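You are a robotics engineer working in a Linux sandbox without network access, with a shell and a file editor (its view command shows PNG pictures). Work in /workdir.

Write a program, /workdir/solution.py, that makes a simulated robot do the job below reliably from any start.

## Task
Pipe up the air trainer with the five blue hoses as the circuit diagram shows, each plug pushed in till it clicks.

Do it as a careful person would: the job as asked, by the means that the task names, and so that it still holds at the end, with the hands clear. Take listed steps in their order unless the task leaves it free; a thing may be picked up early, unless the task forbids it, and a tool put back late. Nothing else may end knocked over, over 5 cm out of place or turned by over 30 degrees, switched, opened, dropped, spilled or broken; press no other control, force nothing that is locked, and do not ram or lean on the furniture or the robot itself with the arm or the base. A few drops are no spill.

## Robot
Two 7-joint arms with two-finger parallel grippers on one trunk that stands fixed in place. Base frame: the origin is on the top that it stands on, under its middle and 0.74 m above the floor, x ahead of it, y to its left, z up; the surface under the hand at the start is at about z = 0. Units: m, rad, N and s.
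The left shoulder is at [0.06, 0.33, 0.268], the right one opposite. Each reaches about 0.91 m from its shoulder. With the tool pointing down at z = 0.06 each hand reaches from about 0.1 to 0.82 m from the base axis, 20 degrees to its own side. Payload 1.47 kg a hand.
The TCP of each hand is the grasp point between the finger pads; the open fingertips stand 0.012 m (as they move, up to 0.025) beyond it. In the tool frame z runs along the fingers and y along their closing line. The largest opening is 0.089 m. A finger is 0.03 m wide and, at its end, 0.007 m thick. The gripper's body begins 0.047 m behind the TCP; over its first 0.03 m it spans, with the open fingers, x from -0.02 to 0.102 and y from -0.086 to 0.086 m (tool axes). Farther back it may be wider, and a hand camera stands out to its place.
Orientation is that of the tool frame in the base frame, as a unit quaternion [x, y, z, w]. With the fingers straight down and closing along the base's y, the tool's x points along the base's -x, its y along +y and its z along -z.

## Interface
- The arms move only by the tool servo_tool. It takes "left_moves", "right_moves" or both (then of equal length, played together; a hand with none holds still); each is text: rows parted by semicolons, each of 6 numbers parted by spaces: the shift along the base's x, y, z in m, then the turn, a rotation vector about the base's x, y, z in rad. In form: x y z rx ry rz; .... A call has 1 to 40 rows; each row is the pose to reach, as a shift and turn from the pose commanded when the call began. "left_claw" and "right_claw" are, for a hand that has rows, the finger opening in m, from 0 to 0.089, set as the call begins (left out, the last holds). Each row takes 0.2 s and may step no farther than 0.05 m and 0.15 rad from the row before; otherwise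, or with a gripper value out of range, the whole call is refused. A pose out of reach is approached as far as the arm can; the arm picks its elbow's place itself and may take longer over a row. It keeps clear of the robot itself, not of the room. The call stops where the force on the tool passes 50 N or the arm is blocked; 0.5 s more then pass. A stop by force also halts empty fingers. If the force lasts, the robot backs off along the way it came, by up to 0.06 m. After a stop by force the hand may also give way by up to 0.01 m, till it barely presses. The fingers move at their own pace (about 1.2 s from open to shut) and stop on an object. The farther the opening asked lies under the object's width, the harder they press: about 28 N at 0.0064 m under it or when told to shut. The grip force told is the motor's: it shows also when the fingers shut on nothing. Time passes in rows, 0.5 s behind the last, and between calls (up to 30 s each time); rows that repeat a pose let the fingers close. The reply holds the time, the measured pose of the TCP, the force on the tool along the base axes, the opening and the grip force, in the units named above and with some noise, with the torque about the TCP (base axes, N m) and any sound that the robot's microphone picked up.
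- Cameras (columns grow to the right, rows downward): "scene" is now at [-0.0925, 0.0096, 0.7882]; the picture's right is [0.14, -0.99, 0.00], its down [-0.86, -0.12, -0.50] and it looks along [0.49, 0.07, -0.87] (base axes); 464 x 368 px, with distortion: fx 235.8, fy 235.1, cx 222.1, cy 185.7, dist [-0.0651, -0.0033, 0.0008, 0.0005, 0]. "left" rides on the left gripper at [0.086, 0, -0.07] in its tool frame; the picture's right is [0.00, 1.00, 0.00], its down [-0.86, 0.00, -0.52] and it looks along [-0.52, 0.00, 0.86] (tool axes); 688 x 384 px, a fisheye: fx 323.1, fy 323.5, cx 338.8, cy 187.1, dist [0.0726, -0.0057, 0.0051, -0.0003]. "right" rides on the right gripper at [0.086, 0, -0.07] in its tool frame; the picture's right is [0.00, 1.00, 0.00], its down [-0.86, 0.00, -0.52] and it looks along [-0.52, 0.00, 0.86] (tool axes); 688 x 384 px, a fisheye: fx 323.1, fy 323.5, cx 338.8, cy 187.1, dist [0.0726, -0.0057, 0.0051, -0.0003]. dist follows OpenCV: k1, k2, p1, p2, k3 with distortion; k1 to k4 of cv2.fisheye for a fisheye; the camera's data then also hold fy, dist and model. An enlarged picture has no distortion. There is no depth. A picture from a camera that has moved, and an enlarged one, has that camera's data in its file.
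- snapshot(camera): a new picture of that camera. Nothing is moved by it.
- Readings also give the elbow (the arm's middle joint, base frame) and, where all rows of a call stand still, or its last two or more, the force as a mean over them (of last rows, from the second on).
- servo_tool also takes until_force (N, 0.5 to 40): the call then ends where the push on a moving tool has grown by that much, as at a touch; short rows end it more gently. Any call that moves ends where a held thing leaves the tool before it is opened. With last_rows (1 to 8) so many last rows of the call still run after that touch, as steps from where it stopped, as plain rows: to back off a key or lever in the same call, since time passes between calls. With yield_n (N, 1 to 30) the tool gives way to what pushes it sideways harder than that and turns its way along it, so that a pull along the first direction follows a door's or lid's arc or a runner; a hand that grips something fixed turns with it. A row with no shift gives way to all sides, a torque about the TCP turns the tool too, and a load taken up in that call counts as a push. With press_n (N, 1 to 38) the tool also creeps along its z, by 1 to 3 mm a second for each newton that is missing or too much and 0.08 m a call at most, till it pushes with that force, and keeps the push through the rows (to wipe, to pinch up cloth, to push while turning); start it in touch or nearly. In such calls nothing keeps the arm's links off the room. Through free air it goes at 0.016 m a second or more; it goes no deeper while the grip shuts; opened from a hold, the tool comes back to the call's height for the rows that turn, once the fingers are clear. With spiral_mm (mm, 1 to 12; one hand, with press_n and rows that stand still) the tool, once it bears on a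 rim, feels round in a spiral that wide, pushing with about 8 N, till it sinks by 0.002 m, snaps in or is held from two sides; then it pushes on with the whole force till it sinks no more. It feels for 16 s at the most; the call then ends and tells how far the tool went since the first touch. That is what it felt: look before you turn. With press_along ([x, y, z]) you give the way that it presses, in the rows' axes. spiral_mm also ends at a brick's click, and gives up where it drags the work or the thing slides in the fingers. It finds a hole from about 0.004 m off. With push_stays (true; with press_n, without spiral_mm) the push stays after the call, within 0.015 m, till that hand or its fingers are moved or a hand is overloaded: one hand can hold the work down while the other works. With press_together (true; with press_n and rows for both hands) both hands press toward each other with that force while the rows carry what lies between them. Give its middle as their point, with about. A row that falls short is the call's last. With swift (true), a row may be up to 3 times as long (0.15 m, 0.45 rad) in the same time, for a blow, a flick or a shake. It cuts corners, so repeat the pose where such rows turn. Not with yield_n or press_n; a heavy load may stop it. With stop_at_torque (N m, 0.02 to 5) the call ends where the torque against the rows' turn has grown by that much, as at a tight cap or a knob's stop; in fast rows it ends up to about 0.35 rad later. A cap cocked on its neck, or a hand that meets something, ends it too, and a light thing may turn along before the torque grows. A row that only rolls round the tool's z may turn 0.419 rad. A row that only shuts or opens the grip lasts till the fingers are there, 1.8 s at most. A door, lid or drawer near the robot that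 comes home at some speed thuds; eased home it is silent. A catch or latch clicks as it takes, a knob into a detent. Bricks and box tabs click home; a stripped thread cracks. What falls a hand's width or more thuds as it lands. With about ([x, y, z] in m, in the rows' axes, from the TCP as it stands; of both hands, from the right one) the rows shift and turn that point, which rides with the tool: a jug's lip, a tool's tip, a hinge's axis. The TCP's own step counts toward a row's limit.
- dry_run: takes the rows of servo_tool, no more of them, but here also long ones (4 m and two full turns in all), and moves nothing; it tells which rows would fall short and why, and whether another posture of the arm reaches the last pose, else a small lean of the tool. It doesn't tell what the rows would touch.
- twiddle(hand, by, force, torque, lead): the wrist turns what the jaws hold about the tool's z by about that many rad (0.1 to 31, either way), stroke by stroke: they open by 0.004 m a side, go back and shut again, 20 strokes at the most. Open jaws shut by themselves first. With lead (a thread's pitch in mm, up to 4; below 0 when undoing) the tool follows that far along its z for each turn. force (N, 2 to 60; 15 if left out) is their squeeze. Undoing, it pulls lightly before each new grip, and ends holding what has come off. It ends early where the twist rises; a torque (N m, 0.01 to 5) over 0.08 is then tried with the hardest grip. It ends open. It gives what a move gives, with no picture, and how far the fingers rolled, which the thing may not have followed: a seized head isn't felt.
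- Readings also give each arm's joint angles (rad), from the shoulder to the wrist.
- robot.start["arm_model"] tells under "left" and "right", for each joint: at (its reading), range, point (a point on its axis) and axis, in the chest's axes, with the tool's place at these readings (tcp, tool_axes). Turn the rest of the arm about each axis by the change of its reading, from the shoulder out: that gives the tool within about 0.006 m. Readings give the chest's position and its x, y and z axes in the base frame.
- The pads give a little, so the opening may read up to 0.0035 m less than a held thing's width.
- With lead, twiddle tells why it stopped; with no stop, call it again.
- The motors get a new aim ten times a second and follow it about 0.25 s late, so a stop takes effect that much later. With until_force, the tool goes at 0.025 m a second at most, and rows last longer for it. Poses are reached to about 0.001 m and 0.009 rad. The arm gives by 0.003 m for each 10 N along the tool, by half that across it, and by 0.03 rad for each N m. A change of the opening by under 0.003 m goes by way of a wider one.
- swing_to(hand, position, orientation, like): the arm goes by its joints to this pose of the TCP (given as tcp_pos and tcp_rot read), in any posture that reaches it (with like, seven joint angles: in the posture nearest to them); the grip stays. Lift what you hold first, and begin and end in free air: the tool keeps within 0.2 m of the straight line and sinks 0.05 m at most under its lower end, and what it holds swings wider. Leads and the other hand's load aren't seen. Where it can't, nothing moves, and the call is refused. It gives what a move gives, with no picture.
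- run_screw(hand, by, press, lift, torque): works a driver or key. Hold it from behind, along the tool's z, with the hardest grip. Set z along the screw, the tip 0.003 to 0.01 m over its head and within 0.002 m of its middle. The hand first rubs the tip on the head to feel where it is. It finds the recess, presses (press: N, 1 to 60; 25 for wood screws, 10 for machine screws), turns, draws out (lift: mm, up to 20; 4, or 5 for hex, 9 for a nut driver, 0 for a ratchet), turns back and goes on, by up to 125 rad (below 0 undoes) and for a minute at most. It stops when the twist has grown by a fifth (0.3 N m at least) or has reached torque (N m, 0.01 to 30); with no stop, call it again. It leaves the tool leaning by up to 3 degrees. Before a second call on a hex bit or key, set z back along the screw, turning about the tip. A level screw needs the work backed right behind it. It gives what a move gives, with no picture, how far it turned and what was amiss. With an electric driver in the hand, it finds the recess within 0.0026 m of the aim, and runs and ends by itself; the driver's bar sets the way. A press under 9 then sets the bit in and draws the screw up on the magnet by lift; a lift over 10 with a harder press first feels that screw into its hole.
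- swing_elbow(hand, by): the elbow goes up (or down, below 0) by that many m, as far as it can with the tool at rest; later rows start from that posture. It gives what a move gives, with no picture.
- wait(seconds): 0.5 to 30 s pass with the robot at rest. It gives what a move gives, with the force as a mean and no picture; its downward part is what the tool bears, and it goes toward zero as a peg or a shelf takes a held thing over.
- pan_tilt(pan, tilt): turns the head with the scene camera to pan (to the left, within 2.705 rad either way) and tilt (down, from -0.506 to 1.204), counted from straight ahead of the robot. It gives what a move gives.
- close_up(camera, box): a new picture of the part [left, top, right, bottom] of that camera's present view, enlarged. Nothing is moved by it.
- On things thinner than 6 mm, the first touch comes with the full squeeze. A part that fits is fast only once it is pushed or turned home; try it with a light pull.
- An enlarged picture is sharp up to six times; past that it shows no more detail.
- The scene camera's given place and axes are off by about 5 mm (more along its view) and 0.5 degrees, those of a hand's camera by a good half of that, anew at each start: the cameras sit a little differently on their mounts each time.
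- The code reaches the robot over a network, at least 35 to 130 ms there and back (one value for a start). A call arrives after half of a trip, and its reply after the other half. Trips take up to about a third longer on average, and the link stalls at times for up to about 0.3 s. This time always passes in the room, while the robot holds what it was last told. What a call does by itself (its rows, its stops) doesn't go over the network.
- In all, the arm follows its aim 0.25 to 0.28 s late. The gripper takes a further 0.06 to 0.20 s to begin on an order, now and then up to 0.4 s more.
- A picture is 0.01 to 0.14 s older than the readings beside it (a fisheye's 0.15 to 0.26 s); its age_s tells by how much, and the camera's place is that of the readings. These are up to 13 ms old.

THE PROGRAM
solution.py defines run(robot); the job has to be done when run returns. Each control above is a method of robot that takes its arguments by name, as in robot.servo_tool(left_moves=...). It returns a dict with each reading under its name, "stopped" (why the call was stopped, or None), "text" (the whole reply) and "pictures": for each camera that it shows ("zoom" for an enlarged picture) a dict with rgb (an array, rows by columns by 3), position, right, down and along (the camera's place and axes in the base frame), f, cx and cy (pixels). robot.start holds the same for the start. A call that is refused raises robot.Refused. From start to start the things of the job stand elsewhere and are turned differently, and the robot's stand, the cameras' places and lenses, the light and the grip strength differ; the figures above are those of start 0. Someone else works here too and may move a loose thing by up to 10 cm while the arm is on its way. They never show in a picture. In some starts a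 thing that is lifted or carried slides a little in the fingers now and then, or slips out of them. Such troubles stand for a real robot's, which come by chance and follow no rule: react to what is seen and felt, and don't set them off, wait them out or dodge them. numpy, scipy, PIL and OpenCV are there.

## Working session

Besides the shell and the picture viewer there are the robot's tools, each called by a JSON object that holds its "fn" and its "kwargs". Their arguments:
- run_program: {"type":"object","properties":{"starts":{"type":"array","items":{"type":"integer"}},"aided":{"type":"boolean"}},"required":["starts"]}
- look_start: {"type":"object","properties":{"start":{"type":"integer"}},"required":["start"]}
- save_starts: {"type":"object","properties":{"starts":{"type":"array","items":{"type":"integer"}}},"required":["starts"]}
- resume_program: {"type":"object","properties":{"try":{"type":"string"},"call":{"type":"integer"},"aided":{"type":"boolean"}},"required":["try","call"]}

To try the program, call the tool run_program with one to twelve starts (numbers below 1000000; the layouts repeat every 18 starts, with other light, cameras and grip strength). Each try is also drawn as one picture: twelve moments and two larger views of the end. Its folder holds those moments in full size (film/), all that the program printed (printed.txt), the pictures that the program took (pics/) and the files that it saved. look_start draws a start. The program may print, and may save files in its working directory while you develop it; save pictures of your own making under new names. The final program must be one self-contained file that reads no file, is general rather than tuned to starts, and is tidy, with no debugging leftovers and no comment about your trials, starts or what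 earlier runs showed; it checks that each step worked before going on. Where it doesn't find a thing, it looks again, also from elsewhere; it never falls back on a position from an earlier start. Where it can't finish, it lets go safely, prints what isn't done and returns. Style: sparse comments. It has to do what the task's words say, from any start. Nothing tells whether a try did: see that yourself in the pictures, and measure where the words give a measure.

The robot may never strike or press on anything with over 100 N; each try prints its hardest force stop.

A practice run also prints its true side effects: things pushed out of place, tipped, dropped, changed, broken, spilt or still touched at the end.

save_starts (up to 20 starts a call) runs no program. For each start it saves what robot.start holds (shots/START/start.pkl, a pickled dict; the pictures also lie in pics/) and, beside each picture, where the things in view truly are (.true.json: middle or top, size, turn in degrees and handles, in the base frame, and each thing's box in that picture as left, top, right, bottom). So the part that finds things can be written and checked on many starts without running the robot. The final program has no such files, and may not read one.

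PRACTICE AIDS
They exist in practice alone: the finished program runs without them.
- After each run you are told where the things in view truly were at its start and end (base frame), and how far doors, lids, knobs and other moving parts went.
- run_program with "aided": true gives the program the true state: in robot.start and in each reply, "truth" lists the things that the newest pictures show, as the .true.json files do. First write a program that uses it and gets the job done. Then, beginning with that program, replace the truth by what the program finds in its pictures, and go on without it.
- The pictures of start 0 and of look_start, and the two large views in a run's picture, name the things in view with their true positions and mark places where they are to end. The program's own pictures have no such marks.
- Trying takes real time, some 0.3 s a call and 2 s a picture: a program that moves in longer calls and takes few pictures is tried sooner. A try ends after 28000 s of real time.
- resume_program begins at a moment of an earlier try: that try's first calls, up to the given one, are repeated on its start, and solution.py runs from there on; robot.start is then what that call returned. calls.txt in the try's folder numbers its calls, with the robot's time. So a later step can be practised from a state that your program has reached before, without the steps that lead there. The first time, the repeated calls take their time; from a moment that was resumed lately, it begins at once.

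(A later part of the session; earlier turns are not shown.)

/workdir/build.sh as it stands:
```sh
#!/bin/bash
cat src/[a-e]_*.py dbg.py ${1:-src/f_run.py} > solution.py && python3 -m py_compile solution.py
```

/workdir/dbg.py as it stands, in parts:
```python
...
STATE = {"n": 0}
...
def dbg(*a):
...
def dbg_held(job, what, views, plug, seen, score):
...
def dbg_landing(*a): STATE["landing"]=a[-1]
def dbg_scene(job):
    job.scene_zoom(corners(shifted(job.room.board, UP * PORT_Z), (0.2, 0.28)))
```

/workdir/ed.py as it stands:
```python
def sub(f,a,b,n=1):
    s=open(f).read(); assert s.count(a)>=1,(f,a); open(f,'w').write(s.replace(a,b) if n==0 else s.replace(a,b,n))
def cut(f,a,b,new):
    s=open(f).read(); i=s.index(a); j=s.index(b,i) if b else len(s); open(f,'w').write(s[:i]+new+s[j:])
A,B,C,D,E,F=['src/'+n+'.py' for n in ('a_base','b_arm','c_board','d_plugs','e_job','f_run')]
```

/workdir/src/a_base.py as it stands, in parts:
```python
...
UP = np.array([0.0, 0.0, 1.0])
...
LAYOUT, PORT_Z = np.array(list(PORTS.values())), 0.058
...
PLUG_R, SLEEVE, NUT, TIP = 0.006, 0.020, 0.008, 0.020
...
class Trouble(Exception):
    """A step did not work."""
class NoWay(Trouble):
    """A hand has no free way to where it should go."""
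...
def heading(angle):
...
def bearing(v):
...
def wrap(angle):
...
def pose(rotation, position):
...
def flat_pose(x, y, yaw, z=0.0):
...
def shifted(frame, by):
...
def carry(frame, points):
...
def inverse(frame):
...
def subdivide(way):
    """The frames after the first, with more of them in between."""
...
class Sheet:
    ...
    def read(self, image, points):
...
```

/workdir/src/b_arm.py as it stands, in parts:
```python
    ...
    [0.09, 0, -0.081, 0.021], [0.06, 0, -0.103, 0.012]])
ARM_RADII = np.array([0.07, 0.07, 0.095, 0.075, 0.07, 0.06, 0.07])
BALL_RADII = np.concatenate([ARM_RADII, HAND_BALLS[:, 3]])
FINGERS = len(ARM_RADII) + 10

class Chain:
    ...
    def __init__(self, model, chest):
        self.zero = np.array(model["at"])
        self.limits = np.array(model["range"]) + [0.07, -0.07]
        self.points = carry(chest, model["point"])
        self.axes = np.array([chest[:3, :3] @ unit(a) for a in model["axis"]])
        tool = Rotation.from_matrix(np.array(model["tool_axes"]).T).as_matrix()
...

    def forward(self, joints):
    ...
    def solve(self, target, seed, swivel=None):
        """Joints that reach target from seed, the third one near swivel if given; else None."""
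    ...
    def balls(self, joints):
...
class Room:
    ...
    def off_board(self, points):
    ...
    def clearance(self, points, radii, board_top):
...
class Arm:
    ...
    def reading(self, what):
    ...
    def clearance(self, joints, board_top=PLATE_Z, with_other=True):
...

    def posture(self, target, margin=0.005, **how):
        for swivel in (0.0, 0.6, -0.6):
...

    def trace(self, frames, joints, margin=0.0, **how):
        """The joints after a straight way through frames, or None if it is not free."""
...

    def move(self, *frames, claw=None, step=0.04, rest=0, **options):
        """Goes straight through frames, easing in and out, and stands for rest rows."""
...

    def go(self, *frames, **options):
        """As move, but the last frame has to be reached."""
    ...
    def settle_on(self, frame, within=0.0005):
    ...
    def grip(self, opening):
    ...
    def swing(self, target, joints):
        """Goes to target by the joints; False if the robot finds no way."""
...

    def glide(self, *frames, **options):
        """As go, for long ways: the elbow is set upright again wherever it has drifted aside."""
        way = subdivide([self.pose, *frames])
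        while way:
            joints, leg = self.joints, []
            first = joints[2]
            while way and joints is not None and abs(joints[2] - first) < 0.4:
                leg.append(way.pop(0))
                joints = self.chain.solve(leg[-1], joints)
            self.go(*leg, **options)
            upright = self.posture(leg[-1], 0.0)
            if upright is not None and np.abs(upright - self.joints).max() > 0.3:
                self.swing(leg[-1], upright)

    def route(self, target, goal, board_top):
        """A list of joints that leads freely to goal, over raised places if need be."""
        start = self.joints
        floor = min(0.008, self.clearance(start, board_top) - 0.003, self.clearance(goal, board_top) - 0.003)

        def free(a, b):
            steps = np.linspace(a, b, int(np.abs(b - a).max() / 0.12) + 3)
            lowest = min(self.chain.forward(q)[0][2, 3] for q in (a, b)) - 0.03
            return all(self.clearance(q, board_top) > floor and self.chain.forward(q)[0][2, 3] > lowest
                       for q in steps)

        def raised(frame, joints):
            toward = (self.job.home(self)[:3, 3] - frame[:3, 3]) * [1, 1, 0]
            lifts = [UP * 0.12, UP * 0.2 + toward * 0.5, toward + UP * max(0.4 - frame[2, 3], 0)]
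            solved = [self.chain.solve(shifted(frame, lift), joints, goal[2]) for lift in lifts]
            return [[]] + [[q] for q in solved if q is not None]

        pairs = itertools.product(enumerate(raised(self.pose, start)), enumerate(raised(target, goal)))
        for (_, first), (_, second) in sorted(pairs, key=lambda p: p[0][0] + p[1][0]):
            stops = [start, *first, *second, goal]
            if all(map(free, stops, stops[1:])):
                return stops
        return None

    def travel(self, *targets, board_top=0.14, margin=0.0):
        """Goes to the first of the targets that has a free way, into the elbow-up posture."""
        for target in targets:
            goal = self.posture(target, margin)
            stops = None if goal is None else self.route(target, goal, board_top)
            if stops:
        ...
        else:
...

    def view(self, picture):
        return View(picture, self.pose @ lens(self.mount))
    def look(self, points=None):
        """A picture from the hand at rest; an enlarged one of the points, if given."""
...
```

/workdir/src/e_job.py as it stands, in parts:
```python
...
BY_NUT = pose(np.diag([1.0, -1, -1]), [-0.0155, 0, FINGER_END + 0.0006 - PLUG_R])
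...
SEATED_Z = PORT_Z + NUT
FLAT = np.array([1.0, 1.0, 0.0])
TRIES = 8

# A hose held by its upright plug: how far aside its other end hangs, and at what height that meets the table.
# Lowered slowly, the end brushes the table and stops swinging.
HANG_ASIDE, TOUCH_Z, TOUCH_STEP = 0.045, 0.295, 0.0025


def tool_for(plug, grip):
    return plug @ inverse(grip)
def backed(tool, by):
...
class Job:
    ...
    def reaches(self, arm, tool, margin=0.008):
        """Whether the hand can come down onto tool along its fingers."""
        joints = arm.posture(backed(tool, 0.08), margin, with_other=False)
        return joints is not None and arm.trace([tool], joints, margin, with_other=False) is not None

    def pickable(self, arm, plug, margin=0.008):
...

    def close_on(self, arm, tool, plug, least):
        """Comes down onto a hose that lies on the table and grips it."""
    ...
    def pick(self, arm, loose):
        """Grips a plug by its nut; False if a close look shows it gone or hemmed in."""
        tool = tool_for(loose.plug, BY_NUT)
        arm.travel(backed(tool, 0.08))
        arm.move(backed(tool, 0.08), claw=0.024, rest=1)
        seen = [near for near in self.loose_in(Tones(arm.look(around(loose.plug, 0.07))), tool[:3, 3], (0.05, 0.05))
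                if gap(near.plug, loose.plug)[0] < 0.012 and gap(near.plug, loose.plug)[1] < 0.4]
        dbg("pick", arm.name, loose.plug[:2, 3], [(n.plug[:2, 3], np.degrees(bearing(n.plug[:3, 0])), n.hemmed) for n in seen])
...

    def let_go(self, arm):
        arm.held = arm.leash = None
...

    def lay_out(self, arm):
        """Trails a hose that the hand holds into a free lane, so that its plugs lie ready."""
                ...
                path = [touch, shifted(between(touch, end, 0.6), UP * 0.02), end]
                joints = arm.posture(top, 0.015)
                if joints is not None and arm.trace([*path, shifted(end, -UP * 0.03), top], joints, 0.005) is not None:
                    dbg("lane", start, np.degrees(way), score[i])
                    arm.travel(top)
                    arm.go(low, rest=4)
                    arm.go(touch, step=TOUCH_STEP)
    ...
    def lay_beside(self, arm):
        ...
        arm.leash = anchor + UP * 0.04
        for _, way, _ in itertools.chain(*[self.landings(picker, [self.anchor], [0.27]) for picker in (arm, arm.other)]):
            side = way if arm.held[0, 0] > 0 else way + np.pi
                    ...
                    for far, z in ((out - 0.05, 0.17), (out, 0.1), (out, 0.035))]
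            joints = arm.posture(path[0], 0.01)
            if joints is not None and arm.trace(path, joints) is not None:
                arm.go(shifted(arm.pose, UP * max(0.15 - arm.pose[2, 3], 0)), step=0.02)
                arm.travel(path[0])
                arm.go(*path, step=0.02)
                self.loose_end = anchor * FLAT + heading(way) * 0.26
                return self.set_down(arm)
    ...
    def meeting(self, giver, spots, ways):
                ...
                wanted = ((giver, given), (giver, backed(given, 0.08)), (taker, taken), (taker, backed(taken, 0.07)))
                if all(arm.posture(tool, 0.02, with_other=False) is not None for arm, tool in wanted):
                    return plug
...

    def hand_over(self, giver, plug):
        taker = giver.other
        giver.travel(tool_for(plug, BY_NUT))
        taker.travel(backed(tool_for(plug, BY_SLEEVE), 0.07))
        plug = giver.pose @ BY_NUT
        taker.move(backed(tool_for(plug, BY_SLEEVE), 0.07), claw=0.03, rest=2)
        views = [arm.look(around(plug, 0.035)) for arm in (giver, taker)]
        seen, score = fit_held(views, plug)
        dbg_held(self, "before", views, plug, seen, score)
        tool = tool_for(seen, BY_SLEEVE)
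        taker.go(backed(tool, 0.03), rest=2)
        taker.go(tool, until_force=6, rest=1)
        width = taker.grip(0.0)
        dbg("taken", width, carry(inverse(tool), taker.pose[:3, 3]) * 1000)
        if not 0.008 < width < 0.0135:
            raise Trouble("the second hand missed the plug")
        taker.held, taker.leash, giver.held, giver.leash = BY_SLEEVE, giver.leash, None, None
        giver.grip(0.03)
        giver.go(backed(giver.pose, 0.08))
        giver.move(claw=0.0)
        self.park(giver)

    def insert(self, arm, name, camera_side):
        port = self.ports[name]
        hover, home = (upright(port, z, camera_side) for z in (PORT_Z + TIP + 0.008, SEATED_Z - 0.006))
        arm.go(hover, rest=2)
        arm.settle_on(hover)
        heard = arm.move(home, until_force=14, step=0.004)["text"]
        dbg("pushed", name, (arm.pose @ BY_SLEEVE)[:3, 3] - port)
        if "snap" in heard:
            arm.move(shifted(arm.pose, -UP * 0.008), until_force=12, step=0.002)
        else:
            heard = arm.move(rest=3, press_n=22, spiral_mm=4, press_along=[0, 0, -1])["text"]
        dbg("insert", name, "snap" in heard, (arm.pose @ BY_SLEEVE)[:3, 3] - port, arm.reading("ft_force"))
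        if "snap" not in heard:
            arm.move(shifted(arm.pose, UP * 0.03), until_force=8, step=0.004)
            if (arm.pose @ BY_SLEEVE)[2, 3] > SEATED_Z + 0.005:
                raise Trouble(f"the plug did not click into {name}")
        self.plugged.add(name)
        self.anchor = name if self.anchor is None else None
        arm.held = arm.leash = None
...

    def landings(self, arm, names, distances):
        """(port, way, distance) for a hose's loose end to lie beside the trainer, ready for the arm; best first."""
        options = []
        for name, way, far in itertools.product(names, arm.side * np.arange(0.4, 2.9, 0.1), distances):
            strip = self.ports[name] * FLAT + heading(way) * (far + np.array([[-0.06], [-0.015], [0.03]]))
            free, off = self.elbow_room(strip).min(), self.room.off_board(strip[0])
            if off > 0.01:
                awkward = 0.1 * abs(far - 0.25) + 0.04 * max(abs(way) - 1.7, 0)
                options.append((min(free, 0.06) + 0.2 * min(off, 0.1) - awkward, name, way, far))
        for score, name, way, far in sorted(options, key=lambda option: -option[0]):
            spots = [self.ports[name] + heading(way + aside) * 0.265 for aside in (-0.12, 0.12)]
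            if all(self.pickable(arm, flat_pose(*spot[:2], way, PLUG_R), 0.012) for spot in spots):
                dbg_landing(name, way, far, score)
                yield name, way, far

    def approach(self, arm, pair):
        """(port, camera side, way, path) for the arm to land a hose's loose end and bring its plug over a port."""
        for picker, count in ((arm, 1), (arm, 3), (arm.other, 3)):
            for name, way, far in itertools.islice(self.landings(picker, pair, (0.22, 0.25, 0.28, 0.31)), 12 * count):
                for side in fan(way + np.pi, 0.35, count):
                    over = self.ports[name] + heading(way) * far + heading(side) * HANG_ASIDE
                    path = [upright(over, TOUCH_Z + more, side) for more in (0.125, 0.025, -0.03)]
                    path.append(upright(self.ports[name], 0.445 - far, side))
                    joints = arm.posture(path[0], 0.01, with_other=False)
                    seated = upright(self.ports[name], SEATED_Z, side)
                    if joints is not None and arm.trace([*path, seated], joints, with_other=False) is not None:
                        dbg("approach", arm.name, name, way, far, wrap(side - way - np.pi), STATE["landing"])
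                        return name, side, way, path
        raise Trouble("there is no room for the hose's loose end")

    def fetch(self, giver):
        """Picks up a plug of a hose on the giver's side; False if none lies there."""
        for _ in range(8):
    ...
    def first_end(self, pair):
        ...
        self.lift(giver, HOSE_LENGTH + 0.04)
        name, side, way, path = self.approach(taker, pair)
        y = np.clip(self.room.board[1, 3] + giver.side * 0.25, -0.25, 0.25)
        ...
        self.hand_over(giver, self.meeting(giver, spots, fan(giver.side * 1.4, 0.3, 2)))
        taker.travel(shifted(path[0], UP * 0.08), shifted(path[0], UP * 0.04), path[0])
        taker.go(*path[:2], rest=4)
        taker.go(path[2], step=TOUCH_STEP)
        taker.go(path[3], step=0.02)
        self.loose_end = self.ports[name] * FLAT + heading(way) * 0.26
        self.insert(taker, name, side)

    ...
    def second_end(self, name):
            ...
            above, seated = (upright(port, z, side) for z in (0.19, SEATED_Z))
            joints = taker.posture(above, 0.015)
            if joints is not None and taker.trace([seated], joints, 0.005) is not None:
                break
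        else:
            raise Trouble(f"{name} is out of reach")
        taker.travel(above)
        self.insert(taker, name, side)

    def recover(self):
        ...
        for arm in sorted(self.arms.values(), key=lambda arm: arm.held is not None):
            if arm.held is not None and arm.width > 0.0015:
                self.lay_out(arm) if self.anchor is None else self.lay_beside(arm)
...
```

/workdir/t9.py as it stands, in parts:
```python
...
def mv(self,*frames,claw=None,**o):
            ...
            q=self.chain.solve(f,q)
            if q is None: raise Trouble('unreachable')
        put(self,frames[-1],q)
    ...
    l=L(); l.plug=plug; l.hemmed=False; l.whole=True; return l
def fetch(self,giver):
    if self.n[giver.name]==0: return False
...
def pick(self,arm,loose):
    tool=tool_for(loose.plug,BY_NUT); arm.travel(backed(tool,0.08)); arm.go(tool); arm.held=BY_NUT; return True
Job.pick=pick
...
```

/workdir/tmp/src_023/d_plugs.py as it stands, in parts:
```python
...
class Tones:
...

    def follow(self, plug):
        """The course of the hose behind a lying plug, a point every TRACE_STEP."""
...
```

```bash
cd /workdir && grep -h -A6 " pinch " runs/024*/log.txt | grep picked | awk '{print $3"/"$4"/"$NF}' | xargs; python3 - <<'E'
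exec(open('ed.py').read())
sub(B,'ARM_RADII = np.array([0.07, 0.07, 0.095, 0.075, 0.07, 0.06, 0.07])','ARM_RADII = np.array([0.07, 0.08, 0.115, 0.085, 0.07, 0.06, 0.07])')
sub(B,'FINGERS = len(ARM_RADII) + 10','ELBOW, FINGERS = 2, len(ARM_RADII) + 10\nMOST_FOLDED = 3.01')
sub(B,'''        self.limits = np.array(model["range"]) + [0.07, -0.07]
''','''        self.limits = np.array(model["range"]) + [0.07, -0.07]
        self.limits[3, 1] = MOST_FOLDED
''')
cut(B,'    def posture(self, target, margin=0.005, **how):','    def move(self','''    def postures(self, target):
        """Elbow-up joints for target; by the wall, those first whose elbow leans away from it."""
        upright = self.chain.posture(target)
        if upright is None:
            return []

        def crowding(joints):
            return max(self.chain.balls(joints)[ELBOW, 1] + 0.15 - self.job.room.left, 0)

        leaning = (self.chain.posture(target, swivel) for swivel in (0.6, -0.6, 1.1, -1.1))
        options = itertools.chain([upright], (joints for joints in leaning if joints is not None))
        return sorted(options, key=crowding) if crowding(upright) else options

    def posture(self, target, *then, margin=0.005, **how):
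        """Joints for target from which the straight way through the further frames is free; else None."""
        for joints in self.postures(target):
            if self.clearance(joints, **how) > margin and self.is_free(then, joints, margin, **how):
                return joints
        return None

    def is_free(self, frames, joints, margin=0.0, **how):
        for frame in subdivide([self.chain.forward(joints)[0], *frames]):
            joints = self.chain.solve(frame, joints)
            if joints is None or self.clearance(joints, **how) < margin:
                return False
        return True

''')
cut(B,'    def glide(self','    def view(self','''    def glide(self, *frames, **options):
        """As go, for long ways: the elbow is set anew wherever it drifts aside or nears something."""
        way = subdivide([self.pose, *frames])
        while way:
            joints, leg = self.joints, []
            first, floor = joints[2], min(self.clearance(joints) - 0.003, 0.01)
            while way and joints is not None and abs(joints[2] - first) < 0.4 and self.clearance(joints) > floor:
                leg.append(way.pop(0))
                joints = self.chain.solve(leg[-1], joints)
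            self.go(*leg, **options)
            better = self.posture(leg[-1], *way[:2], margin=0.0)
            if better is not None and np.abs(better - self.joints).max() > 0.3:
                self.swing(leg[-1], better)

    def routes(self, target, goal, board_top):
        """Lists of joints that lead freely to goal, over raised places if need be."""
        start = self.joints
        floor = min(0.008, self.clearance(start, board_top) - 0.003, self.clearance(goal, board_top) - 0.003)

        def free(a, b):
            steps = np.linspace(a, b, int(np.abs(b - a).max() / 0.12) + 3)
            lowest = min(self.chain.forward(q)[0][2, 3] for q in (a, b)) - 0.03
            return all(self.clearance(q, board_top) > floor and self.chain.forward(q)[0][2, 3] > lowest
                       for q in steps)

        def raised(frame, joints):
            toward = (self.job.home(self)[:3, 3] - frame[:3, 3]) * [1, 1, 0]
            lifts = [UP * 0.12, UP * 0.2 + toward * 0.5, toward + UP * max(0.4 - frame[2, 3], 0)]
            solved = [self.chain.solve(shifted(frame, lift), joints, goal[2]) for lift in lifts]
            return [[]] + [[q] for q in solved if q is not None]

        pairs = itertools.product(enumerate(raised(self.pose, start)), enumerate(raised(target, goal)))
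        for (_, first), (_, second) in sorted(pairs, key=lambda p: p[0][0] + p[1][0]):
            stops = [start, *first, *second, goal]
            if all(map(free, stops, stops[1:])):
                yield stops[1:]

    def follow(self, stops, target):
        """Swings through the stops, in shorter pieces where the robot declines a long one."""
        for joints in stops:
            frame = target if joints is stops[-1] else self.chain.forward(joints)[0]
            if not self.swing(frame, joints):
                pieces = np.linspace(self.joints, joints, 4)[1:-1]
                if not (all(self.swing(self.chain.forward(q)[0], q) for q in pieces) and self.swing(frame, joints)):
                    return False
        return True

    def travel(self, *targets, then=(), board_top=0.14, margin=0.0):
        """Goes to the first of the targets that has a free way, in a posture fit for the frames that follow."""
        for target in targets:
            goal = self.posture(target, *then, margin=margin)
            stops = None if goal is None else next(self.routes(target, goal, board_top), None)
            if stops and self.follow(stops, target):
                return
        raise NoWay(f"the {self.name} hand has no free way to {np.round(targets[0][:3, 3], 2)}")

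''')
cut(B,'    def routes(self','    def follow(self',open(B).read()[open(B).read().index('    def routes(self'):open(B).read().index('    def follow(self')].replace('def routes','def route').replace('"""Lists of joints that lead','"""A list of joints that leads').replace('                yield stops[1:]\n','                return stops[1:]\n        return None\n'))
sub(B,'next(self.routes(target, goal, board_top), None)','self.route(target, goal, board_top)')
sub(E,'''        joints = arm.posture(backed(tool, 0.08), margin, with_other=False)
        return joints is not None and arm.trace([tool], joints, margin, with_other=False) is not None
''','''        return arm.posture(backed(tool, 0.08), tool, margin=margin, with_other=False) is not None
''')
sub(E,'''        tool = tool_for(loose.plug, BY_NUT)
        arm.travel(backed(tool, 0.08))
        arm.move(backed(tool, 0.08), claw=0.024, rest=1)
''','''        tool = tool_for(loose.plug, BY_NUT)
        self.hover(arm, tool, 0.024)
''')
sub(E,'''                arm.travel(backed(tool, 0.08))
                arm.move(backed(tool, 0.08), claw=0.016)
                self.close_on(arm, tool, plug, 0.0015)
''','''                self.hover(arm, tool, 0.016)
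                self.close_on(arm, tool, plug, EMPTY)
''')
sub(E,'''    def close_on(self''','''    def hover(self, arm, tool, opening):
        try:
            arm.travel(backed(tool, 0.08), then=[tool])
        except NoWay:
            self.missed.append(tool)
            raise
        arm.move(backed(tool, 0.08), claw=opening, rest=1)

    def close_on(self''')
sub(E,'TRIES = 8\n','EMPTY = 0.0009\nTRIES = 8\n')
sub(E,'arm.width > 0.0015','arm.width > EMPTY')
cut(E,'    def let_go(self, arm):','    def lay_out(self','''    def let_go(self, arm, opening=0.03):
        """Opens the fingers and raises them; where a hose clings to the hand, slips out of it sideways."""
        arm.held = arm.leash = None
        arm.grip(opening)
        top, side = arm.pose[2, 3] + 0.12, bearing(arm.pose[:3, 0])
        for aside in (0, np.pi, np.pi / 2, -np.pi / 2, 0, None):
            if not arm.move(shifted(arm.pose, UP * (top - arm.pose[2, 3])), until_force=4)["stopped"]:
                break
            dbg_snag(self, arm, aside)
            if aside is None:
                raise Trouble(f"a hose clings to the {arm.name} hand")
            arm.move(shifted(arm.pose, -UP * 0.005), until_force=4)
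            arm.move(shifted(arm.pose, heading(side + aside) * 0.07), until_force=4)
        arm.move(shifted(arm.pose, UP * 0.04), claw=0.0)

''')
sub(E,'''                joints = arm.posture(top, 0.015)
                if joints is not None and arm.trace([*path, shifted(end, -UP * 0.03), top], joints, 0.005) is not None:
''','''                after = [*path, shifted(end, -UP * 0.03), shifted(end, UP * 0.12)]
                if arm.posture(top, *after, margin=0.008) is not None:
''')
sub(E,'''                    arm.travel(top)
''','''                    arm.travel(top, then=after)
''')
sub(E,'''            joints = arm.posture(path[0], 0.01)
            if joints is not None and arm.trace(path, joints) is not None:
''','''            if arm.posture(*path) is not None:
''')
sub(E,'''                arm.travel(path[0])
                arm.go(*path, step=0.02)''','''                arm.travel(path[0], then=path)
                arm.go(*path, step=0.02)''')
sub(E,'arm.posture(tool, 0.02, with_other=False)','arm.posture(tool, margin=0.02, with_other=False)')
cut(E,'    def hand_over(self','    def landings(self','''    def hand_over(self, giver, plug):
        taker = giver.other
        giver.travel(tool_for(plug, BY_NUT))
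        taker.travel(backed(tool_for(plug, BY_SLEEVE), 0.07))
        for _ in range(3):
            plug = giver.pose @ BY_NUT
            taker.move(backed(tool_for(plug, BY_SLEEVE), 0.07), claw=0.03, rest=2)
            if not is_plug(giver.width):
                break
            views = [arm.look(around(plug, 0.035)) for arm in (giver, taker)]
            seen, score = fit_held(views, plug)
            dbg_held(self, "before", views, plug, seen, score)
            too_deep = max((inverse(plug) @ seen)[0, 3], 0)
            tool = tool_for(seen @ flat_pose(-too_deep, 0, 0), BY_SLEEVE)
            taker.go(backed(tool, 0.03), rest=2)
            taker.go(backed(tool, 0.002), until_force=6, rest=1)
            taker.settle_on(tool)
            width = taker.grip(0.0)
            dbg("taken", width, carry(inverse(tool), taker.pose[:3, 3]) * 1000)
            if is_plug(width):
                taker.held, taker.leash, giver.held, giver.leash = BY_SLEEVE, giver.leash, None, None
                giver.grip(0.03)
                giver.go(backed(giver.pose, 0.08))
                giver.move(claw=0.0)
                return self.park(giver)
            taker.grip(0.03)
        raise Trouble("the plug did not pass from hand to hand")

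    def insert(self, arm, name, camera_side):
        port = self.ports[name]
        hover, home = (upright(port, z, camera_side) for z in (PORT_Z + TIP + 0.008, SEATED_Z - 0.006))
        arm.go(hover, rest=2)
        arm.settle_on(hover)
        heard = arm.move(home, until_force=14, step=0.004)["text"]
        dbg("pushed", name, (arm.pose @ BY_SLEEVE)[:3, 3] - port)
        if "snap" in heard:
            arm.move(shifted(arm.pose, -UP * 0.008), until_force=12, step=0.002)
        else:
            heard = arm.move(rest=3, press_n=22, spiral_mm=4, press_along=[0, 0, -1])["text"]
        dbg("insert", name, "snap" in heard, (arm.pose @ BY_SLEEVE)[:3, 3] - port, arm.reading("ft_force"))
        if "snap" not in heard:
            arm.move(shifted(arm.pose, UP * 0.03), until_force=8, step=0.004)
            if (arm.pose @ BY_SLEEVE)[2, 3] > SEATED_Z + 0.007:
                raise Trouble(f"the plug did not click into {name}")
        self.plugged.add(name)
        self.anchor = name if self.anchor is None else None
        self.let_go(arm, 0.024)

''')
sub(E,'''def tool_for(plug, grip):''','''def is_plug(width):
    return 0.008 < width < 0.0135


def tool_for(plug, grip):''')
cut(E,'    def landings(self','    def fetch(self','''    def landings(self, arm, names, distances):
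        """(port, way, distance) for a hose's loose end to lie beside the trainer, ready for the arm; best first."""
        options = []
        for name, way, far in itertools.product(names, arm.side * np.arange(0.4, 2.9, 0.1), distances):
            rests = min(far, TAUT)
            strip = self.ports[name] * FLAT + heading(way) * np.array([[rests - 0.03], [far], [far + 0.04]])
            free, off = self.elbow_room(strip).min(), self.room.off_board(strip[0])
            if off > 0.01:
                awkward = 0.3 * (TAUT - rests) + 0.04 * max(abs(way) - 1.7, 0)
                options.append((min(free, 0.05) + 0.2 * min(off, 0.1) - awkward, name, way, far))
        for score, name, way, far in sorted(options, key=lambda option: -option[0]):
            spots = [self.ports[name] + heading(way + aside) * min(far, TAUT) for aside in (-0.12, 0.12)]
            if all(self.pickable(arm, flat_pose(*spot[:2], way, PLUG_R), 0.012) for spot in spots):
                dbg_landing(name, way, far, score)
                yield name, way, far

    def approach(self, arm, pair):
        """(port, camera side, path) for the arm to land a hose's loose end and bring its plug over a port."""
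        for picker, count in ((arm, 1), (arm, 3), (arm.other, 3)):
            for name, way, far in itertools.islice(self.landings(picker, pair, (0.28, 0.25, 0.22, 0.19)), 12 * count):
                port = self.ports[name]
                for side in fan(way + np.pi, 0.35, count):
                    over = port + heading(way) * (far + HANG_ASIDE) + heading(side) * HANG_ASIDE
                    path = [upright(over, TOUCH_Z + more, side) for more in (0.125, 0.025, -0.03)]
                    path += [upright(port, z, side) for z in (max(0.4 - far, 0.135), SEATED_Z)]
                    if arm.posture(*path, with_other=False) is not None:
                        dbg("approach", arm.name, name, way, far, wrap(side - way - np.pi), STATE["landing"])
                        self.loose_end = port * FLAT + heading(way) * min(far, TAUT)
                        return name, side, path
        raise Trouble("there is no room for the hose's loose end")

''')
sub(E,'HANG_ASIDE, TOUCH_Z, TOUCH_STEP = 0.045, 0.295, 0.0025\n','HANG_ASIDE, TOUCH_Z, TOUCH_STEP = 0.025, 0.295, 0.0025\nTAUT = 0.26\n')
sub(E,'name, side, way, path = self.approach','name, side, path = self.approach')
sub(E,'''        taker.travel(shifted(path[0], UP * 0.08), shifted(path[0], UP * 0.04), path[0])
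''','''        taker.travel(shifted(path[0], UP * 0.08), shifted(path[0], UP * 0.04), path[0], then=path)
''')
sub(E,'''        self.loose_end = self.ports[name] * FLAT + heading(way) * 0.26
        self.insert''','''        self.insert''')
sub(E,'self.landings(picker, [self.anchor], [0.27])','self.landings(picker, [self.anchor], [TAUT])')
sub(E,'self.loose_end = anchor * FLAT + heading(way) * 0.26','self.loose_end = anchor * FLAT + heading(way) * TAUT')
sub(E,'''            joints = taker.posture(above, 0.015)
            if joints is not None and taker.trace([seated], joints, 0.005) is not None:
''','''            if taker.posture(above, seated, margin=0.008) is not None:
''')
sub(E,'        taker.travel(above)\n','        taker.travel(above, then=[seated])\n')
sub('dbg.py','def dbg_scene','''def dbg_snag(job, arm, aside):
    dbg("SNAG", aside, arm.pose[:3, 3], arm.reading("ft_force"), arm.reading("torque"))
    arm.look(); job.scene_zoom(around(arm.pose, 0.13))
    if aside == 0 and job.face(arm.other, arm.pose[:3, 3], np.array([0.0, arm.other.side * 0.25, 0.12]), -arm.other.side * 1.57):
        arm.other.look(); job.park(arm.other)
def dbg_scene''')
E
grep -n "trace(" src/*.py; ./build.sh; (timeout 550 python3 t9.py 0 18 > tmp/o1.txt 2>&1 &  timeout 550 python3 t9.py 18 36 > tmp/o2.txt 2>&1; wait); grep -c approach tmp/o1.txt tmp/o2.txt; grep -hE "^k|TROUBLE|slow|Error" tmp/o1.txt tmp/o2.txt | grep -B1 -E "TROUBLE|slow|Error"; grep -h approach tmp/o[12].txt | awk '{print $(NF-2)"/"$(NF-1)}' | sort | uniq -c | xargs
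```

```text
0.0037/0.0007/-0.5] 0.0103/0.0006/-0.2] 0.0033/0.0015/-0.5] 0.0104/0.0012/-0.5] 0.0036/0.0005/-0.1] 0.0104/0.0004/-0.3] 0.0036/0.0007/-0.6] 0.0105/0.0009/-0.5] 0.0037/0.0006/0.1] 0.0107/0.0006/-0.2] 0.0036/0.0017/-0.9] 0.0116/0.0012/-0.7] 0.0038/0.0012/-0.5] 0.0105/0.0014/-0.2] 0.0036/0.0011/-0.5] 0.0104/0.0012/-0.3] 0.0027/0.0018/-1.1675] 0.0103/0.0006/-0.2] 0.0044/0.0008/0.] 0.0105/0.0007/-0.3] 0.0038/0.0007/0.] 0.0103/0.0006/-0.2] 0.0034/0.0015/-0.1] 0.0104/0.0006/-0.2] 0.0034/0.0016/-0.3] 0.0104/0.0012/-0.8] 0.0037/0.0012/-0.3] 0.0104/0.0012/-1.] 0.0034/0.0006/-0.3] 0.0102/0.0008/-0.] 0.0038/0.0007/-0.2] 0.0103/0.0007/-0.1] 0.0013/0.0029/-2.2] 0.0031/0.0012/-0.9] 0.0106/0.0014/-0.1] 0.0025/0.0007/-0.6] 0.012/0.001/-0.8] 0.0029/0.0045/-4.] 0.0036/0.0007/-0.1] 0.0105/0.0006/-0.2] 0.0038/0.0007/-0.1] 0.0103/0.0003/0.1] 0.0037/0.0017/0.1] 0.0102/0.0008/-0.1] 0.0038/0.0009/-0.1] 0.0105/0.0012/-0.1] 0.0032/0.0006/-0.2079] 0.0121/0.0009/-0.2] 0.0035/0.0014/0.] 0.0103/0.001/-0.4] 0.0035/0.0008/0.1] 0.0106/0.0013/-0.3] 0.0035/0.0012/-0.5] 0.0103/0.0005/-0.4] 0.0032/0.0019/-1.1] 0.0107/0.0004/-0.1] 0.0035/0.0007/-0.2] 0.0103/0.0003/-0.2] 0.0035/0.0006/0.] 0.0102/0.0009/-0.1] 0.0037/0.0007/-0.5] 0.0104/0.0004/-0.2]
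tmp/o1.txt:90
tmp/o2.txt:90
k 0 [0.313 0.074] -0.1
  TROUBLE ('supply P2', 'button valve P') the plug did not pass from hand to hand
  TROUBLE ('main valve X', 'button valve A') the plug did not pass from hand to hand
  TROUBLE ('supply P1', 'main valve P') the plug did not pass from hand to hand
  TROUBLE ('cylinder A', 'main valve A') the plug did not pass from hand to hand
  TROUBLE ('cylinder B', 'main valve B') the plug did not pass from hand to hand
k 1 [0.284 0.024] -0.34
  TROUBLE ('supply P2', 'button valve P') the plug did not pass from hand to hand
  TROUBLE ('main valve X', 'button valve A') the plug did not pass from hand to hand
  TROUBLE ('supply P1', 'main valve P') the plug did not pass from hand to hand
  TROUBLE ('cylinder A', 'main valve A') the plug did not pass from hand to hand
  TROUBLE ('cylinder B', 'main valve B') the plug did not pass from hand to hand
k 2 [ 0.354 -0.032] -0.12
  TROUBLE ('supply P2', 'button valve P') the plug did not pass from hand to hand
  TROUBLE ('main valve X', 'button valve A') the plug did not pass from hand to hand
  TROUBLE ('supply P1', 'main valve P') the plug did not pass from hand to hand
  TROUBLE ('cylinder A', 'main valve A') the plug did not pass from hand to hand
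  TROUBLE ('cylinder B', 'main valve B') the plug did not pass from hand to hand
k 3 [0.354 0.013] -0.25
  TROUBLE ('supply P2', 'button valve P') the plug did not pass from hand to hand
  TROUBLE ('main valve X', 'button valve A') the plug did not pass from hand to hand
  TROUBLE ('supply P1', 'main valve P') the plug did not pass from hand to hand
  TROUBLE ('cylinder A', 'main valve A') the plug did not pass from hand to hand
  TROUBLE ('cylinder B', 'main valve B') the plug did not pass from hand to hand
k 4 [ 0.245 -0.108] 0.12
  TROUBLE ('supply P2', 'button valve P') the plug did not pass from hand to hand
  TROUBLE ('main valve X', 'button valve A') the plug did not pass from hand to hand
  TROUBLE ('supply P1', 'main valve P') the plug did not pass from hand to hand
  TROUBLE ('cylinder A', 'main valve A') the plug did not pass from hand to hand
  TROUBLE ('cylinder B', 'main valve B') the plug did not pass from hand to hand
k 5 [0.25  0.009] -0.17
  TROUBLE ('supply P2', 'button valve P') the plug did not pass from hand to hand
  TROUBLE ('main valve X', 'button valve A') the plug did not pass from hand to hand
  TROUBLE ('supply P1', 'main valve P') the plug did not pass from hand to hand
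  TROUBLE ('cylinder A', 'main valve A') the plug did not pass from hand to hand
  TROUBLE ('cylinder B', 'main valve B') the plug did not pass from hand to hand
k 6 [ 0.334 -0.075] 0.19
  TROUBLE ('supply P2', 'button valve P') the plug did not pass from hand to hand
  TROUBLE ('main valve X', 'button valve A') the plug did not pass from hand to hand
  TROUBLE ('supply P1', 'main valve P') the plug did not pass from hand to hand
  TROUBLE ('cylinder A', 'main valve A') the plug did not pass from hand to hand
  TROUBLE ('cylinder B', 'main valve B') the plug did not pass from hand to hand
k 7 [0.222 0.014] 0.16
  TROUBLE ('supply P2', 'button valve P') the plug did not pass from hand to hand
  TROUBLE ('main valve X', 'button valve A') the plug did not pass from hand to hand
  TROUBLE ('supply P1', 'main valve P') the plug did not pass from hand to hand
  TROUBLE ('cylinder A', 'main valve A') the plug did not pass from hand to hand
  TROUBLE ('cylinder B', 'main valve B') the plug did not pass from hand to hand
k 8 [0.225 0.019] -0.3
  TROUBLE ('supply P2', 'button valve P') the plug did not pass from hand to hand
  TROUBLE ('main valve X', 'button valve A') the plug did not pass from hand to hand
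  slow 6
  TROUBLE ('supply P1', 'main valve P') the plug did not pass from hand to hand
  TROUBLE ('cylinder A', 'main valve A') the plug did not pass from hand to hand
  TROUBLE ('cylinder B', 'main valve B') the plug did not pass from hand to hand
k 9 [0.26  0.022] -0.29
  TROUBLE ('supply P2', 'button valve P') the plug did not pass from hand to hand
  TROUBLE ('main valve X', 'button valve A') the plug did not pass from hand to hand
  TROUBLE ('supply P1', 'main valve P') the plug did not pass from hand to hand
  TROUBLE ('cylinder A', 'main valve A') the plug did not pass from hand to hand
  TROUBLE ('cylinder B', 'main valve B') the plug did not pass from hand to hand
k 10 [0.284 0.015] 0.14
  TROUBLE ('supply P2', 'button valve P') the plug did not pass from hand to hand
  TROUBLE ('main valve X', 'button valve A') the plug did not pass from hand to hand
  TROUBLE ('supply P1', 'main valve P') the plug did not pass from hand to hand
  TROUBLE ('cylinder A', 'main valve A') the plug did not pass from hand to hand
  TROUBLE ('cylinder B', 'main valve B') the plug did not pass from hand to hand
k 11 [ 0.314 -0.02 ] 0.11
  TROUBLE ('supply P2', 'button valve P') the plug did not pass from hand to hand
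  TROUBLE ('main valve X', 'button valve A') the plug did not pass from hand to hand
  TROUBLE ('supply P1', 'main valve P') the plug did not pass from hand to hand
  TROUBLE ('cylinder A', 'main valve A') the plug did not pass from hand to hand
  TROUBLE ('cylinder B', 'main valve B') the plug did not pass from hand to hand
k 12 [ 0.355 -0.038] -0.14
  TROUBLE ('supply P2', 'button valve P') the plug did not pass from hand to hand
  TROUBLE ('main valve X', 'button valve A') the plug did not pass from hand to hand
  TROUBLE ('supply P1', 'main valve P') the plug did not pass from hand to hand
  TROUBLE ('cylinder A', 'main valve A') the plug did not pass from hand to hand
  TROUBLE ('cylinder B', 'main valve B') the plug did not pass from hand to hand
k 13 [0.296 0.056] -0.17
  TROUBLE ('supply P2', 'button valve P') the plug did not pass from hand to hand
  TROUBLE ('main valve X', 'button valve A') the plug did not pass from hand to hand
  TROUBLE ('supply P1', 'main valve P') the plug did not pass from hand to hand
  TROUBLE ('cylinder A', 'main valve A') the plug did not pass from hand to hand
  TROUBLE ('cylinder B', 'main valve B') the plug did not pass from hand to hand
k 14 [ 0.299 -0.115] -0.32
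  TROUBLE ('supply P2', 'button valve P') the plug did not pass from hand to hand
  TROUBLE ('main valve X', 'button valve A') the plug did not pass from hand to hand
  TROUBLE ('supply P1', 'main valve P') the plug did not pass from hand to hand
  TROUBLE ('cylinder A', 'main valve A') the plug did not pass from hand to hand
  TROUBLE ('cylinder B', 'main valve B') the plug did not pass from hand to hand
k 15 [0.26  0.021] -0.11
  TROUBLE ('supply P2', 'button valve P') the plug did not pass from hand to hand
  TROUBLE ('main valve X', 'button valve A') the plug did not pass from hand to hand
  TROUBLE ('supply P1', 'main valve P') the plug did not pass from hand to hand
  TROUBLE ('cylinder A', 'main valve A') the plug did not pass from hand to hand
  TROUBLE ('cylinder B', 'main valve B') the plug did not pass from hand to hand
k 16 [0.323 0.018] 0.19
  TROUBLE ('supply P2', 'button valve P') the plug did not pass from hand to hand
  TROUBLE ('main valve X', 'button valve A') the plug did not pass from hand to hand
  TROUBLE ('supply P1', 'main valve P') the plug did not pass from hand to hand
  TROUBLE ('cylinder A', 'main valve A') the plug did not pass from hand to hand
  TROUBLE ('cylinder B', 'main valve B') the plug did not pass from hand to hand
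k 17 [ 0.19  -0.039] -0.19
  TROUBLE ('supply P2', 'button valve P') the plug did not pass from hand to hand
  TROUBLE ('main valve X', 'button valve A') the plug did not pass from hand to hand
  TROUBLE ('supply P1', 'main valve P') the plug did not pass from hand to hand
  TROUBLE ('cylinder A', 'main valve A') the plug did not pass from hand to hand
  TROUBLE ('cylinder B', 'main valve B') the plug did not pass from hand to hand
k 18 [0.334 0.109] 0.12
  TROUBLE ('supply P2', 'button valve P') the plug did not pass from hand to hand
  TROUBLE ('main valve X', 'button valve A') the plug did not pass from hand to hand
  TROUBLE ('supply P1', 'main valve P') the plug did not pass from hand to hand
  TROUBLE ('cylinder A', 'main valve A') the plug did not pass from hand to hand
  TROUBLE ('cylinder B', 'main valve B') the plug did not pass from hand to hand
k 19 [0.292 0.022] -0.12
  TROUBLE ('supply P2', 'button valve P') the plug did not pass from hand to hand
  TROUBLE ('main valve X', 'button valve A') the plug did not pass from hand to hand
  TROUBLE ('supply P1', 'main valve P') the plug did not pass from hand to hand
  TROUBLE ('cylinder A', 'main valve A') the plug did not pass from hand to hand
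  TROUBLE ('cylinder B', 'main valve B') the plug did not pass from hand to hand
k 20 [ 0.353 -0.019] 0.23
  TROUBLE ('supply P2', 'button valve P') the plug did not pass from hand to hand
  TROUBLE ('main valve X', 'button valve A') the plug did not pass from hand to hand
  TROUBLE ('supply P1', 'main valve P') the plug did not pass from hand to hand
  TROUBLE ('cylinder A', 'main valve A') the plug did not pass from hand to hand
  TROUBLE ('cylinder B', 'main valve B') the plug did not pass from hand to hand
k 21 [0.292 0.042] -0.12
  TROUBLE ('supply P2', 'button valve P') the plug did not pass from hand to hand
  TROUBLE ('main valve X', 'button valve A') the plug did not pass from hand to hand
  TROUBLE ('supply P1', 'main valve P') the plug did not pass from hand to hand
  TROUBLE ('cylinder A', 'main valve A') the plug did not pass from hand to hand
  TROUBLE ('cylinder B', 'main valve B') the plug did not pass from hand to hand
k 22 [ 0.297 -0.133] 0.26
  TROUBLE ('supply P2', 'button valve P') the plug did not pass from hand to hand
  TROUBLE ('main valve X', 'button valve A') the plug did not pass from hand to hand
  TROUBLE ('supply P1', 'main valve P') the plug did not pass from hand to hand
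  TROUBLE ('cylinder A', 'main valve A') the plug did not pass from hand to hand
  TROUBLE ('cylinder B', 'main valve B') the plug did not pass from hand to hand
k 23 [ 0.26  -0.005] -0.13
  TROUBLE ('supply P2', 'button valve P') the plug did not pass from hand to hand
  TROUBLE ('main valve X', 'button valve A') the plug did not pass from hand to hand
  TROUBLE ('supply P1', 'main valve P') the plug did not pass from hand to hand
  TROUBLE ('cylinder A', 'main valve A') the plug did not pass from hand to hand
  TROUBLE ('cylinder B', 'main valve B') the plug did not pass from hand to hand
k 24 [ 0.352 -0.07 ] 0.23
  TROUBLE ('supply P2', 'button valve P') the plug did not pass from hand to hand
  TROUBLE ('main valve X', 'button valve A') the plug did not pass from hand to hand
  TROUBLE ('supply P1', 'main valve P') the plug did not pass from hand to hand
  TROUBLE ('cylinder A', 'main valve A') the plug did not pass from hand to hand
  TROUBLE ('cylinder B', 'main valve B') the plug did not pass from hand to hand
k 25 [ 0.264 -0.058] -0.19
  TROUBLE ('supply P2', 'button valve P') the plug did not pass from hand to hand
  TROUBLE ('main valve X', 'button valve A') the plug did not pass from hand to hand
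  TROUBLE ('supply P1', 'main valve P') the plug did not pass from hand to hand
  TROUBLE ('cylinder A', 'main valve A') the plug did not pass from hand to hand
  TROUBLE ('cylinder B', 'main valve B') the plug did not pass from hand to hand
k 26 [ 0.21  -0.041] -0.28
  TROUBLE ('supply P2', 'button valve P') the plug did not pass from hand to hand
  TROUBLE ('main valve X', 'button valve A') the plug did not pass from hand to hand
  TROUBLE ('supply P1', 'main valve P') the plug did not pass from hand to hand
  TROUBLE ('cylinder A', 'main valve A') the plug did not pass from hand to hand
  TROUBLE ('cylinder B', 'main valve B') the plug did not pass from hand to hand
k 27 [0.275 0.024] 0.18
  TROUBLE ('supply P2', 'button valve P') the plug did not pass from hand to hand
  TROUBLE ('main valve X', 'button valve A') the plug did not pass from hand to hand
  TROUBLE ('supply P1', 'main valve P') the plug did not pass from hand to hand
  TROUBLE ('cylinder A', 'main valve A') the plug did not pass from hand to hand
  TROUBLE ('cylinder B', 'main valve B') the plug did not pass from hand to hand
k 28 [0.293 0.069] 0.11
  TROUBLE ('supply P2', 'button valve P') the plug did not pass from hand to hand
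  TROUBLE ('main valve X', 'button valve A') the plug did not pass from hand to hand
  TROUBLE ('supply P1', 'main valve P') the plug did not pass from hand to hand
  TROUBLE ('cylinder A', 'main valve A') the plug did not pass from hand to hand
  TROUBLE ('cylinder B', 'main valve B') the plug did not pass from hand to hand
k 29 [ 0.321 -0.019] -0.17
  TROUBLE ('supply P2', 'button valve P') the plug did not pass from hand to hand
  TROUBLE ('main valve X', 'button valve A') the plug did not pass from hand to hand
  TROUBLE ('supply P1', 'main valve P') the plug did not pass from hand to hand
  TROUBLE ('cylinder A', 'main valve A') the plug did not pass from hand to hand
  TROUBLE ('cylinder B', 'main valve B') the plug did not pass from hand to hand
k 30 [ 0.357 -0.08 ] -0.25
  TROUBLE ('supply P2', 'button valve P') the plug did not pass from hand to hand
  TROUBLE ('main valve X', 'button valve A') the plug did not pass from hand to hand
  TROUBLE ('supply P1', 'main valve P') the plug did not pass from hand to hand
  TROUBLE ('cylinder A', 'main valve A') the plug did not pass from hand to hand
  TROUBLE ('cylinder B', 'main valve B') the plug did not pass from hand to hand
k 31 [ 0.293 -0.007] 0.22
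  TROUBLE ('supply P2', 'button valve P') the plug did not pass from hand to hand
  TROUBLE ('main valve X', 'button valve A') the plug did not pass from hand to hand
  TROUBLE ('supply P1', 'main valve P') the plug did not pass from hand to hand
  TROUBLE ('cylinder A', 'main valve A') the plug did not pass from hand to hand
  TROUBLE ('cylinder B', 'main valve B') the plug did not pass from hand to hand
k 32 [ 0.36  -0.098] -0.18
  TROUBLE ('supply P2', 'button valve P') the plug did not pass from hand to hand
  TROUBLE ('main valve X', 'button valve A') the plug did not pass from hand to hand
  TROUBLE ('supply P1', 'main valve P') the plug did not pass from hand to hand
  TROUBLE ('cylinder A', 'main valve A') the plug did not pass from hand to hand
  TROUBLE ('cylinder B', 'main valve B') the plug did not pass from hand to hand
k 33 [0.282 0.001] 0.16
  TROUBLE ('supply P2', 'button valve P') the plug did not pass from hand to hand
  TROUBLE ('main valve X', 'button valve A') the plug did not pass from hand to hand
  TROUBLE ('supply P1', 'main valve P') the plug did not pass from hand to hand
  TROUBLE ('cylinder A', 'main valve A') the plug did not pass from hand to hand
  TROUBLE ('cylinder B', 'main valve B') the plug did not pass from hand to hand
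k 34 [0.374 0.054] -0.26
  TROUBLE ('supply P2', 'button valve P') the plug did not pass from hand to hand
  TROUBLE ('main valve X', 'button valve A') the plug did not pass from hand to hand
  TROUBLE ('supply P1', 'main valve P') the plug did not pass from hand to hand
  TROUBLE ('cylinder A', 'main valve A') the plug did not pass from hand to hand
  TROUBLE ('cylinder B', 'main valve B') the plug did not pass from hand to hand
k 35 [ 0.236 -0.015] 0.34
  TROUBLE ('supply P2', 'button valve P') the plug did not pass from hand to hand
  TROUBLE ('main valve X', 'button valve A') the plug did not pass from hand to hand
  TROUBLE ('supply P1', 'main valve P') the plug did not pass from hand to hand
  TROUBLE ('cylinder A', 'main valve A') the plug did not pass from hand to hand
  TROUBLE ('cylinder B', 'main valve B') the plug did not pass from hand to hand
1 0.19/0.0 2 0.22/0.0 2 0.25/0.0 1 0.25/0.35 3 0.28/-0.0 165 0.28/0.0 6 0.28/0.35
```

```bash
cd /workdir && sed -i "s/arm.held=BY_NUT; return True/arm.held=BY_NUT; arm.grip(0); return True/; s/put(giver,pointing_down(\(.*\))); return True/put(giver,pointing_down(\1)); giver.grip(0); return True/" t9.py && cat > mock.sh <<'E'
(timeout 550 python3 t9.py 0 18 > tmp/o1.txt 2>&1 &  timeout 550 python3 t9.py 18 36 > tmp/o2.txt 2>&1; wait); grep -c approach tmp/o1.txt tmp/o2.txt; grep -hE "^k|TROUBLE|slow|Error" tmp/o1.txt tmp/o2.txt | grep -B1 -E "TROUBLE|slow|Error" | head -24; grep -h approach tmp/o[12].txt | awk '{print $(NF-2)"/"$(NF-1)}' | sort | uniq -c | xargs; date
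E
bash mock.sh
```

```text
tmp/o1.txt:90
tmp/o2.txt:90
k 0 [0.313 0.074] -0.1
  TROUBLE ('main valve X', 'button valve A') unreachable
--
k 4 [ 0.245 -0.108] 0.12
  slow 5
--
k 6 [ 0.334 -0.075] 0.19
  TROUBLE ('main valve X', 'button valve A') unreachable
--
k 8 [0.225 0.019] -0.3
  TROUBLE ('supply P2', 'button valve P') unreachable
  TROUBLE ('main valve X', 'button valve A') not pickable
  slow 10
k 9 [0.26  0.022] -0.29
  TROUBLE ('supply P2', 'button valve P') unreachable
--
k 18 [0.334 0.109] 0.12
  TROUBLE ('supply P2', 'button valve P') unreachable
  TROUBLE ('main valve X', 'button valve A') unreachable
  TROUBLE ('cylinder A', 'main valve A') not pickable
--
k 21 [0.292 0.042] -0.12
  TROUBLE ('supply P2', 'button valve P') unreachable
--
1 0.19/0.0 2 0.22/0.0 2 0.25/0.0 1 0.25/0.35 3 0.28/-0.0 165 0.28/0.0 6 0.28/0.35
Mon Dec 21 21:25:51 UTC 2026
```

```bash
cd /workdir && sed -i "s/if q is None: raise Trouble('unreachable')/if q is None:\n                import traceback; raise Trouble('unreachable '+' '.join(f'{x.name}:{x.lineno}' for x in traceback.extract_stack()[1:-1])+str(f[:3,3].round(3))+str(self.joints.round(2)))/" t9.py && for k in 0 8 18; do python3 t9.py $k $((k+1)) | grep -B1 TROU | cut -c1-260; done
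```

```text
     approach left main valve X 1.5 0.28 0.0 0.069
  TROUBLE ('main valve X', 'button valve A') unreachable second_end:501 pick:41 go:215[0.306 0.389 0.025][-0.24 -0.59 -0.    2.95 -0.    0.78  1.45]
     approach left supply P2 0.7 0.28 0.0 0.07
  TROUBLE ('supply P2', 'button valve P') unreachable first_end:472 insert:391[0.214 0.161 0.091][ 0.56 -0.81  0.66  2.98  0.14  0.92 -1.49]
     approach left main valve X 1.1 0.19 0.0 0.006
  TROUBLE ('main valve X', 'button valve A') not pickable
     approach left supply P2 1.1 0.28 0.0 0.07
  TROUBLE ('supply P2', 'button valve P') unreachable first_end:472 insert:391[0.267 0.235 0.091][ 0.16 -0.81  0.66  2.98  0.15  0.92 -1.5 ]
     approach left main valve X 1.6 0.28 0.0 0.069
  TROUBLE ('main valve X', 'button valve A') unreachable second_end:501 pick:41 go:215[0.276 0.42  0.065][-0.39 -0.69 -0.    3.01 -0.    0.82  1.39]
--
     approach right main valve A -1.1 0.28 0.0 0.07
  TROUBLE ('cylinder A', 'main valve A') not pickable
```

```bash
cd /workdir && python3 - <<'E'
exec(open('ed.py').read())
sub(B,'''        self.limits[3, 1] = MOST_FOLDED
''','')
sub(B,'''        if upright is None:
            return []
''','''        if upright is None or upright[3] > MOST_FOLDED:
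            return []
''')
sub('t9.py','arm.travel(backed(tool,0.08)); arm.go(tool)','arm.travel(backed(tool,0.08),then=[tool]); arm.go(tool)')
E
./build.sh; bash mock.sh | cut -c1-200
```

```text
tmp/o1.txt:90
tmp/o2.txt:90
k 33 [0.282 0.001] 0.16
  TROUBLE ('cylinder B', 'main valve B') the right hand has no free way to [ 0.49 -0.16  0.23]
--
k 35 [ 0.236 -0.015] 0.34
  slow 6
1 0.25/0.0 1 0.25/0.35 6 0.28/-0.0 169 0.28/0.0 3 0.28/0.35
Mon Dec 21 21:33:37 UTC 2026
```

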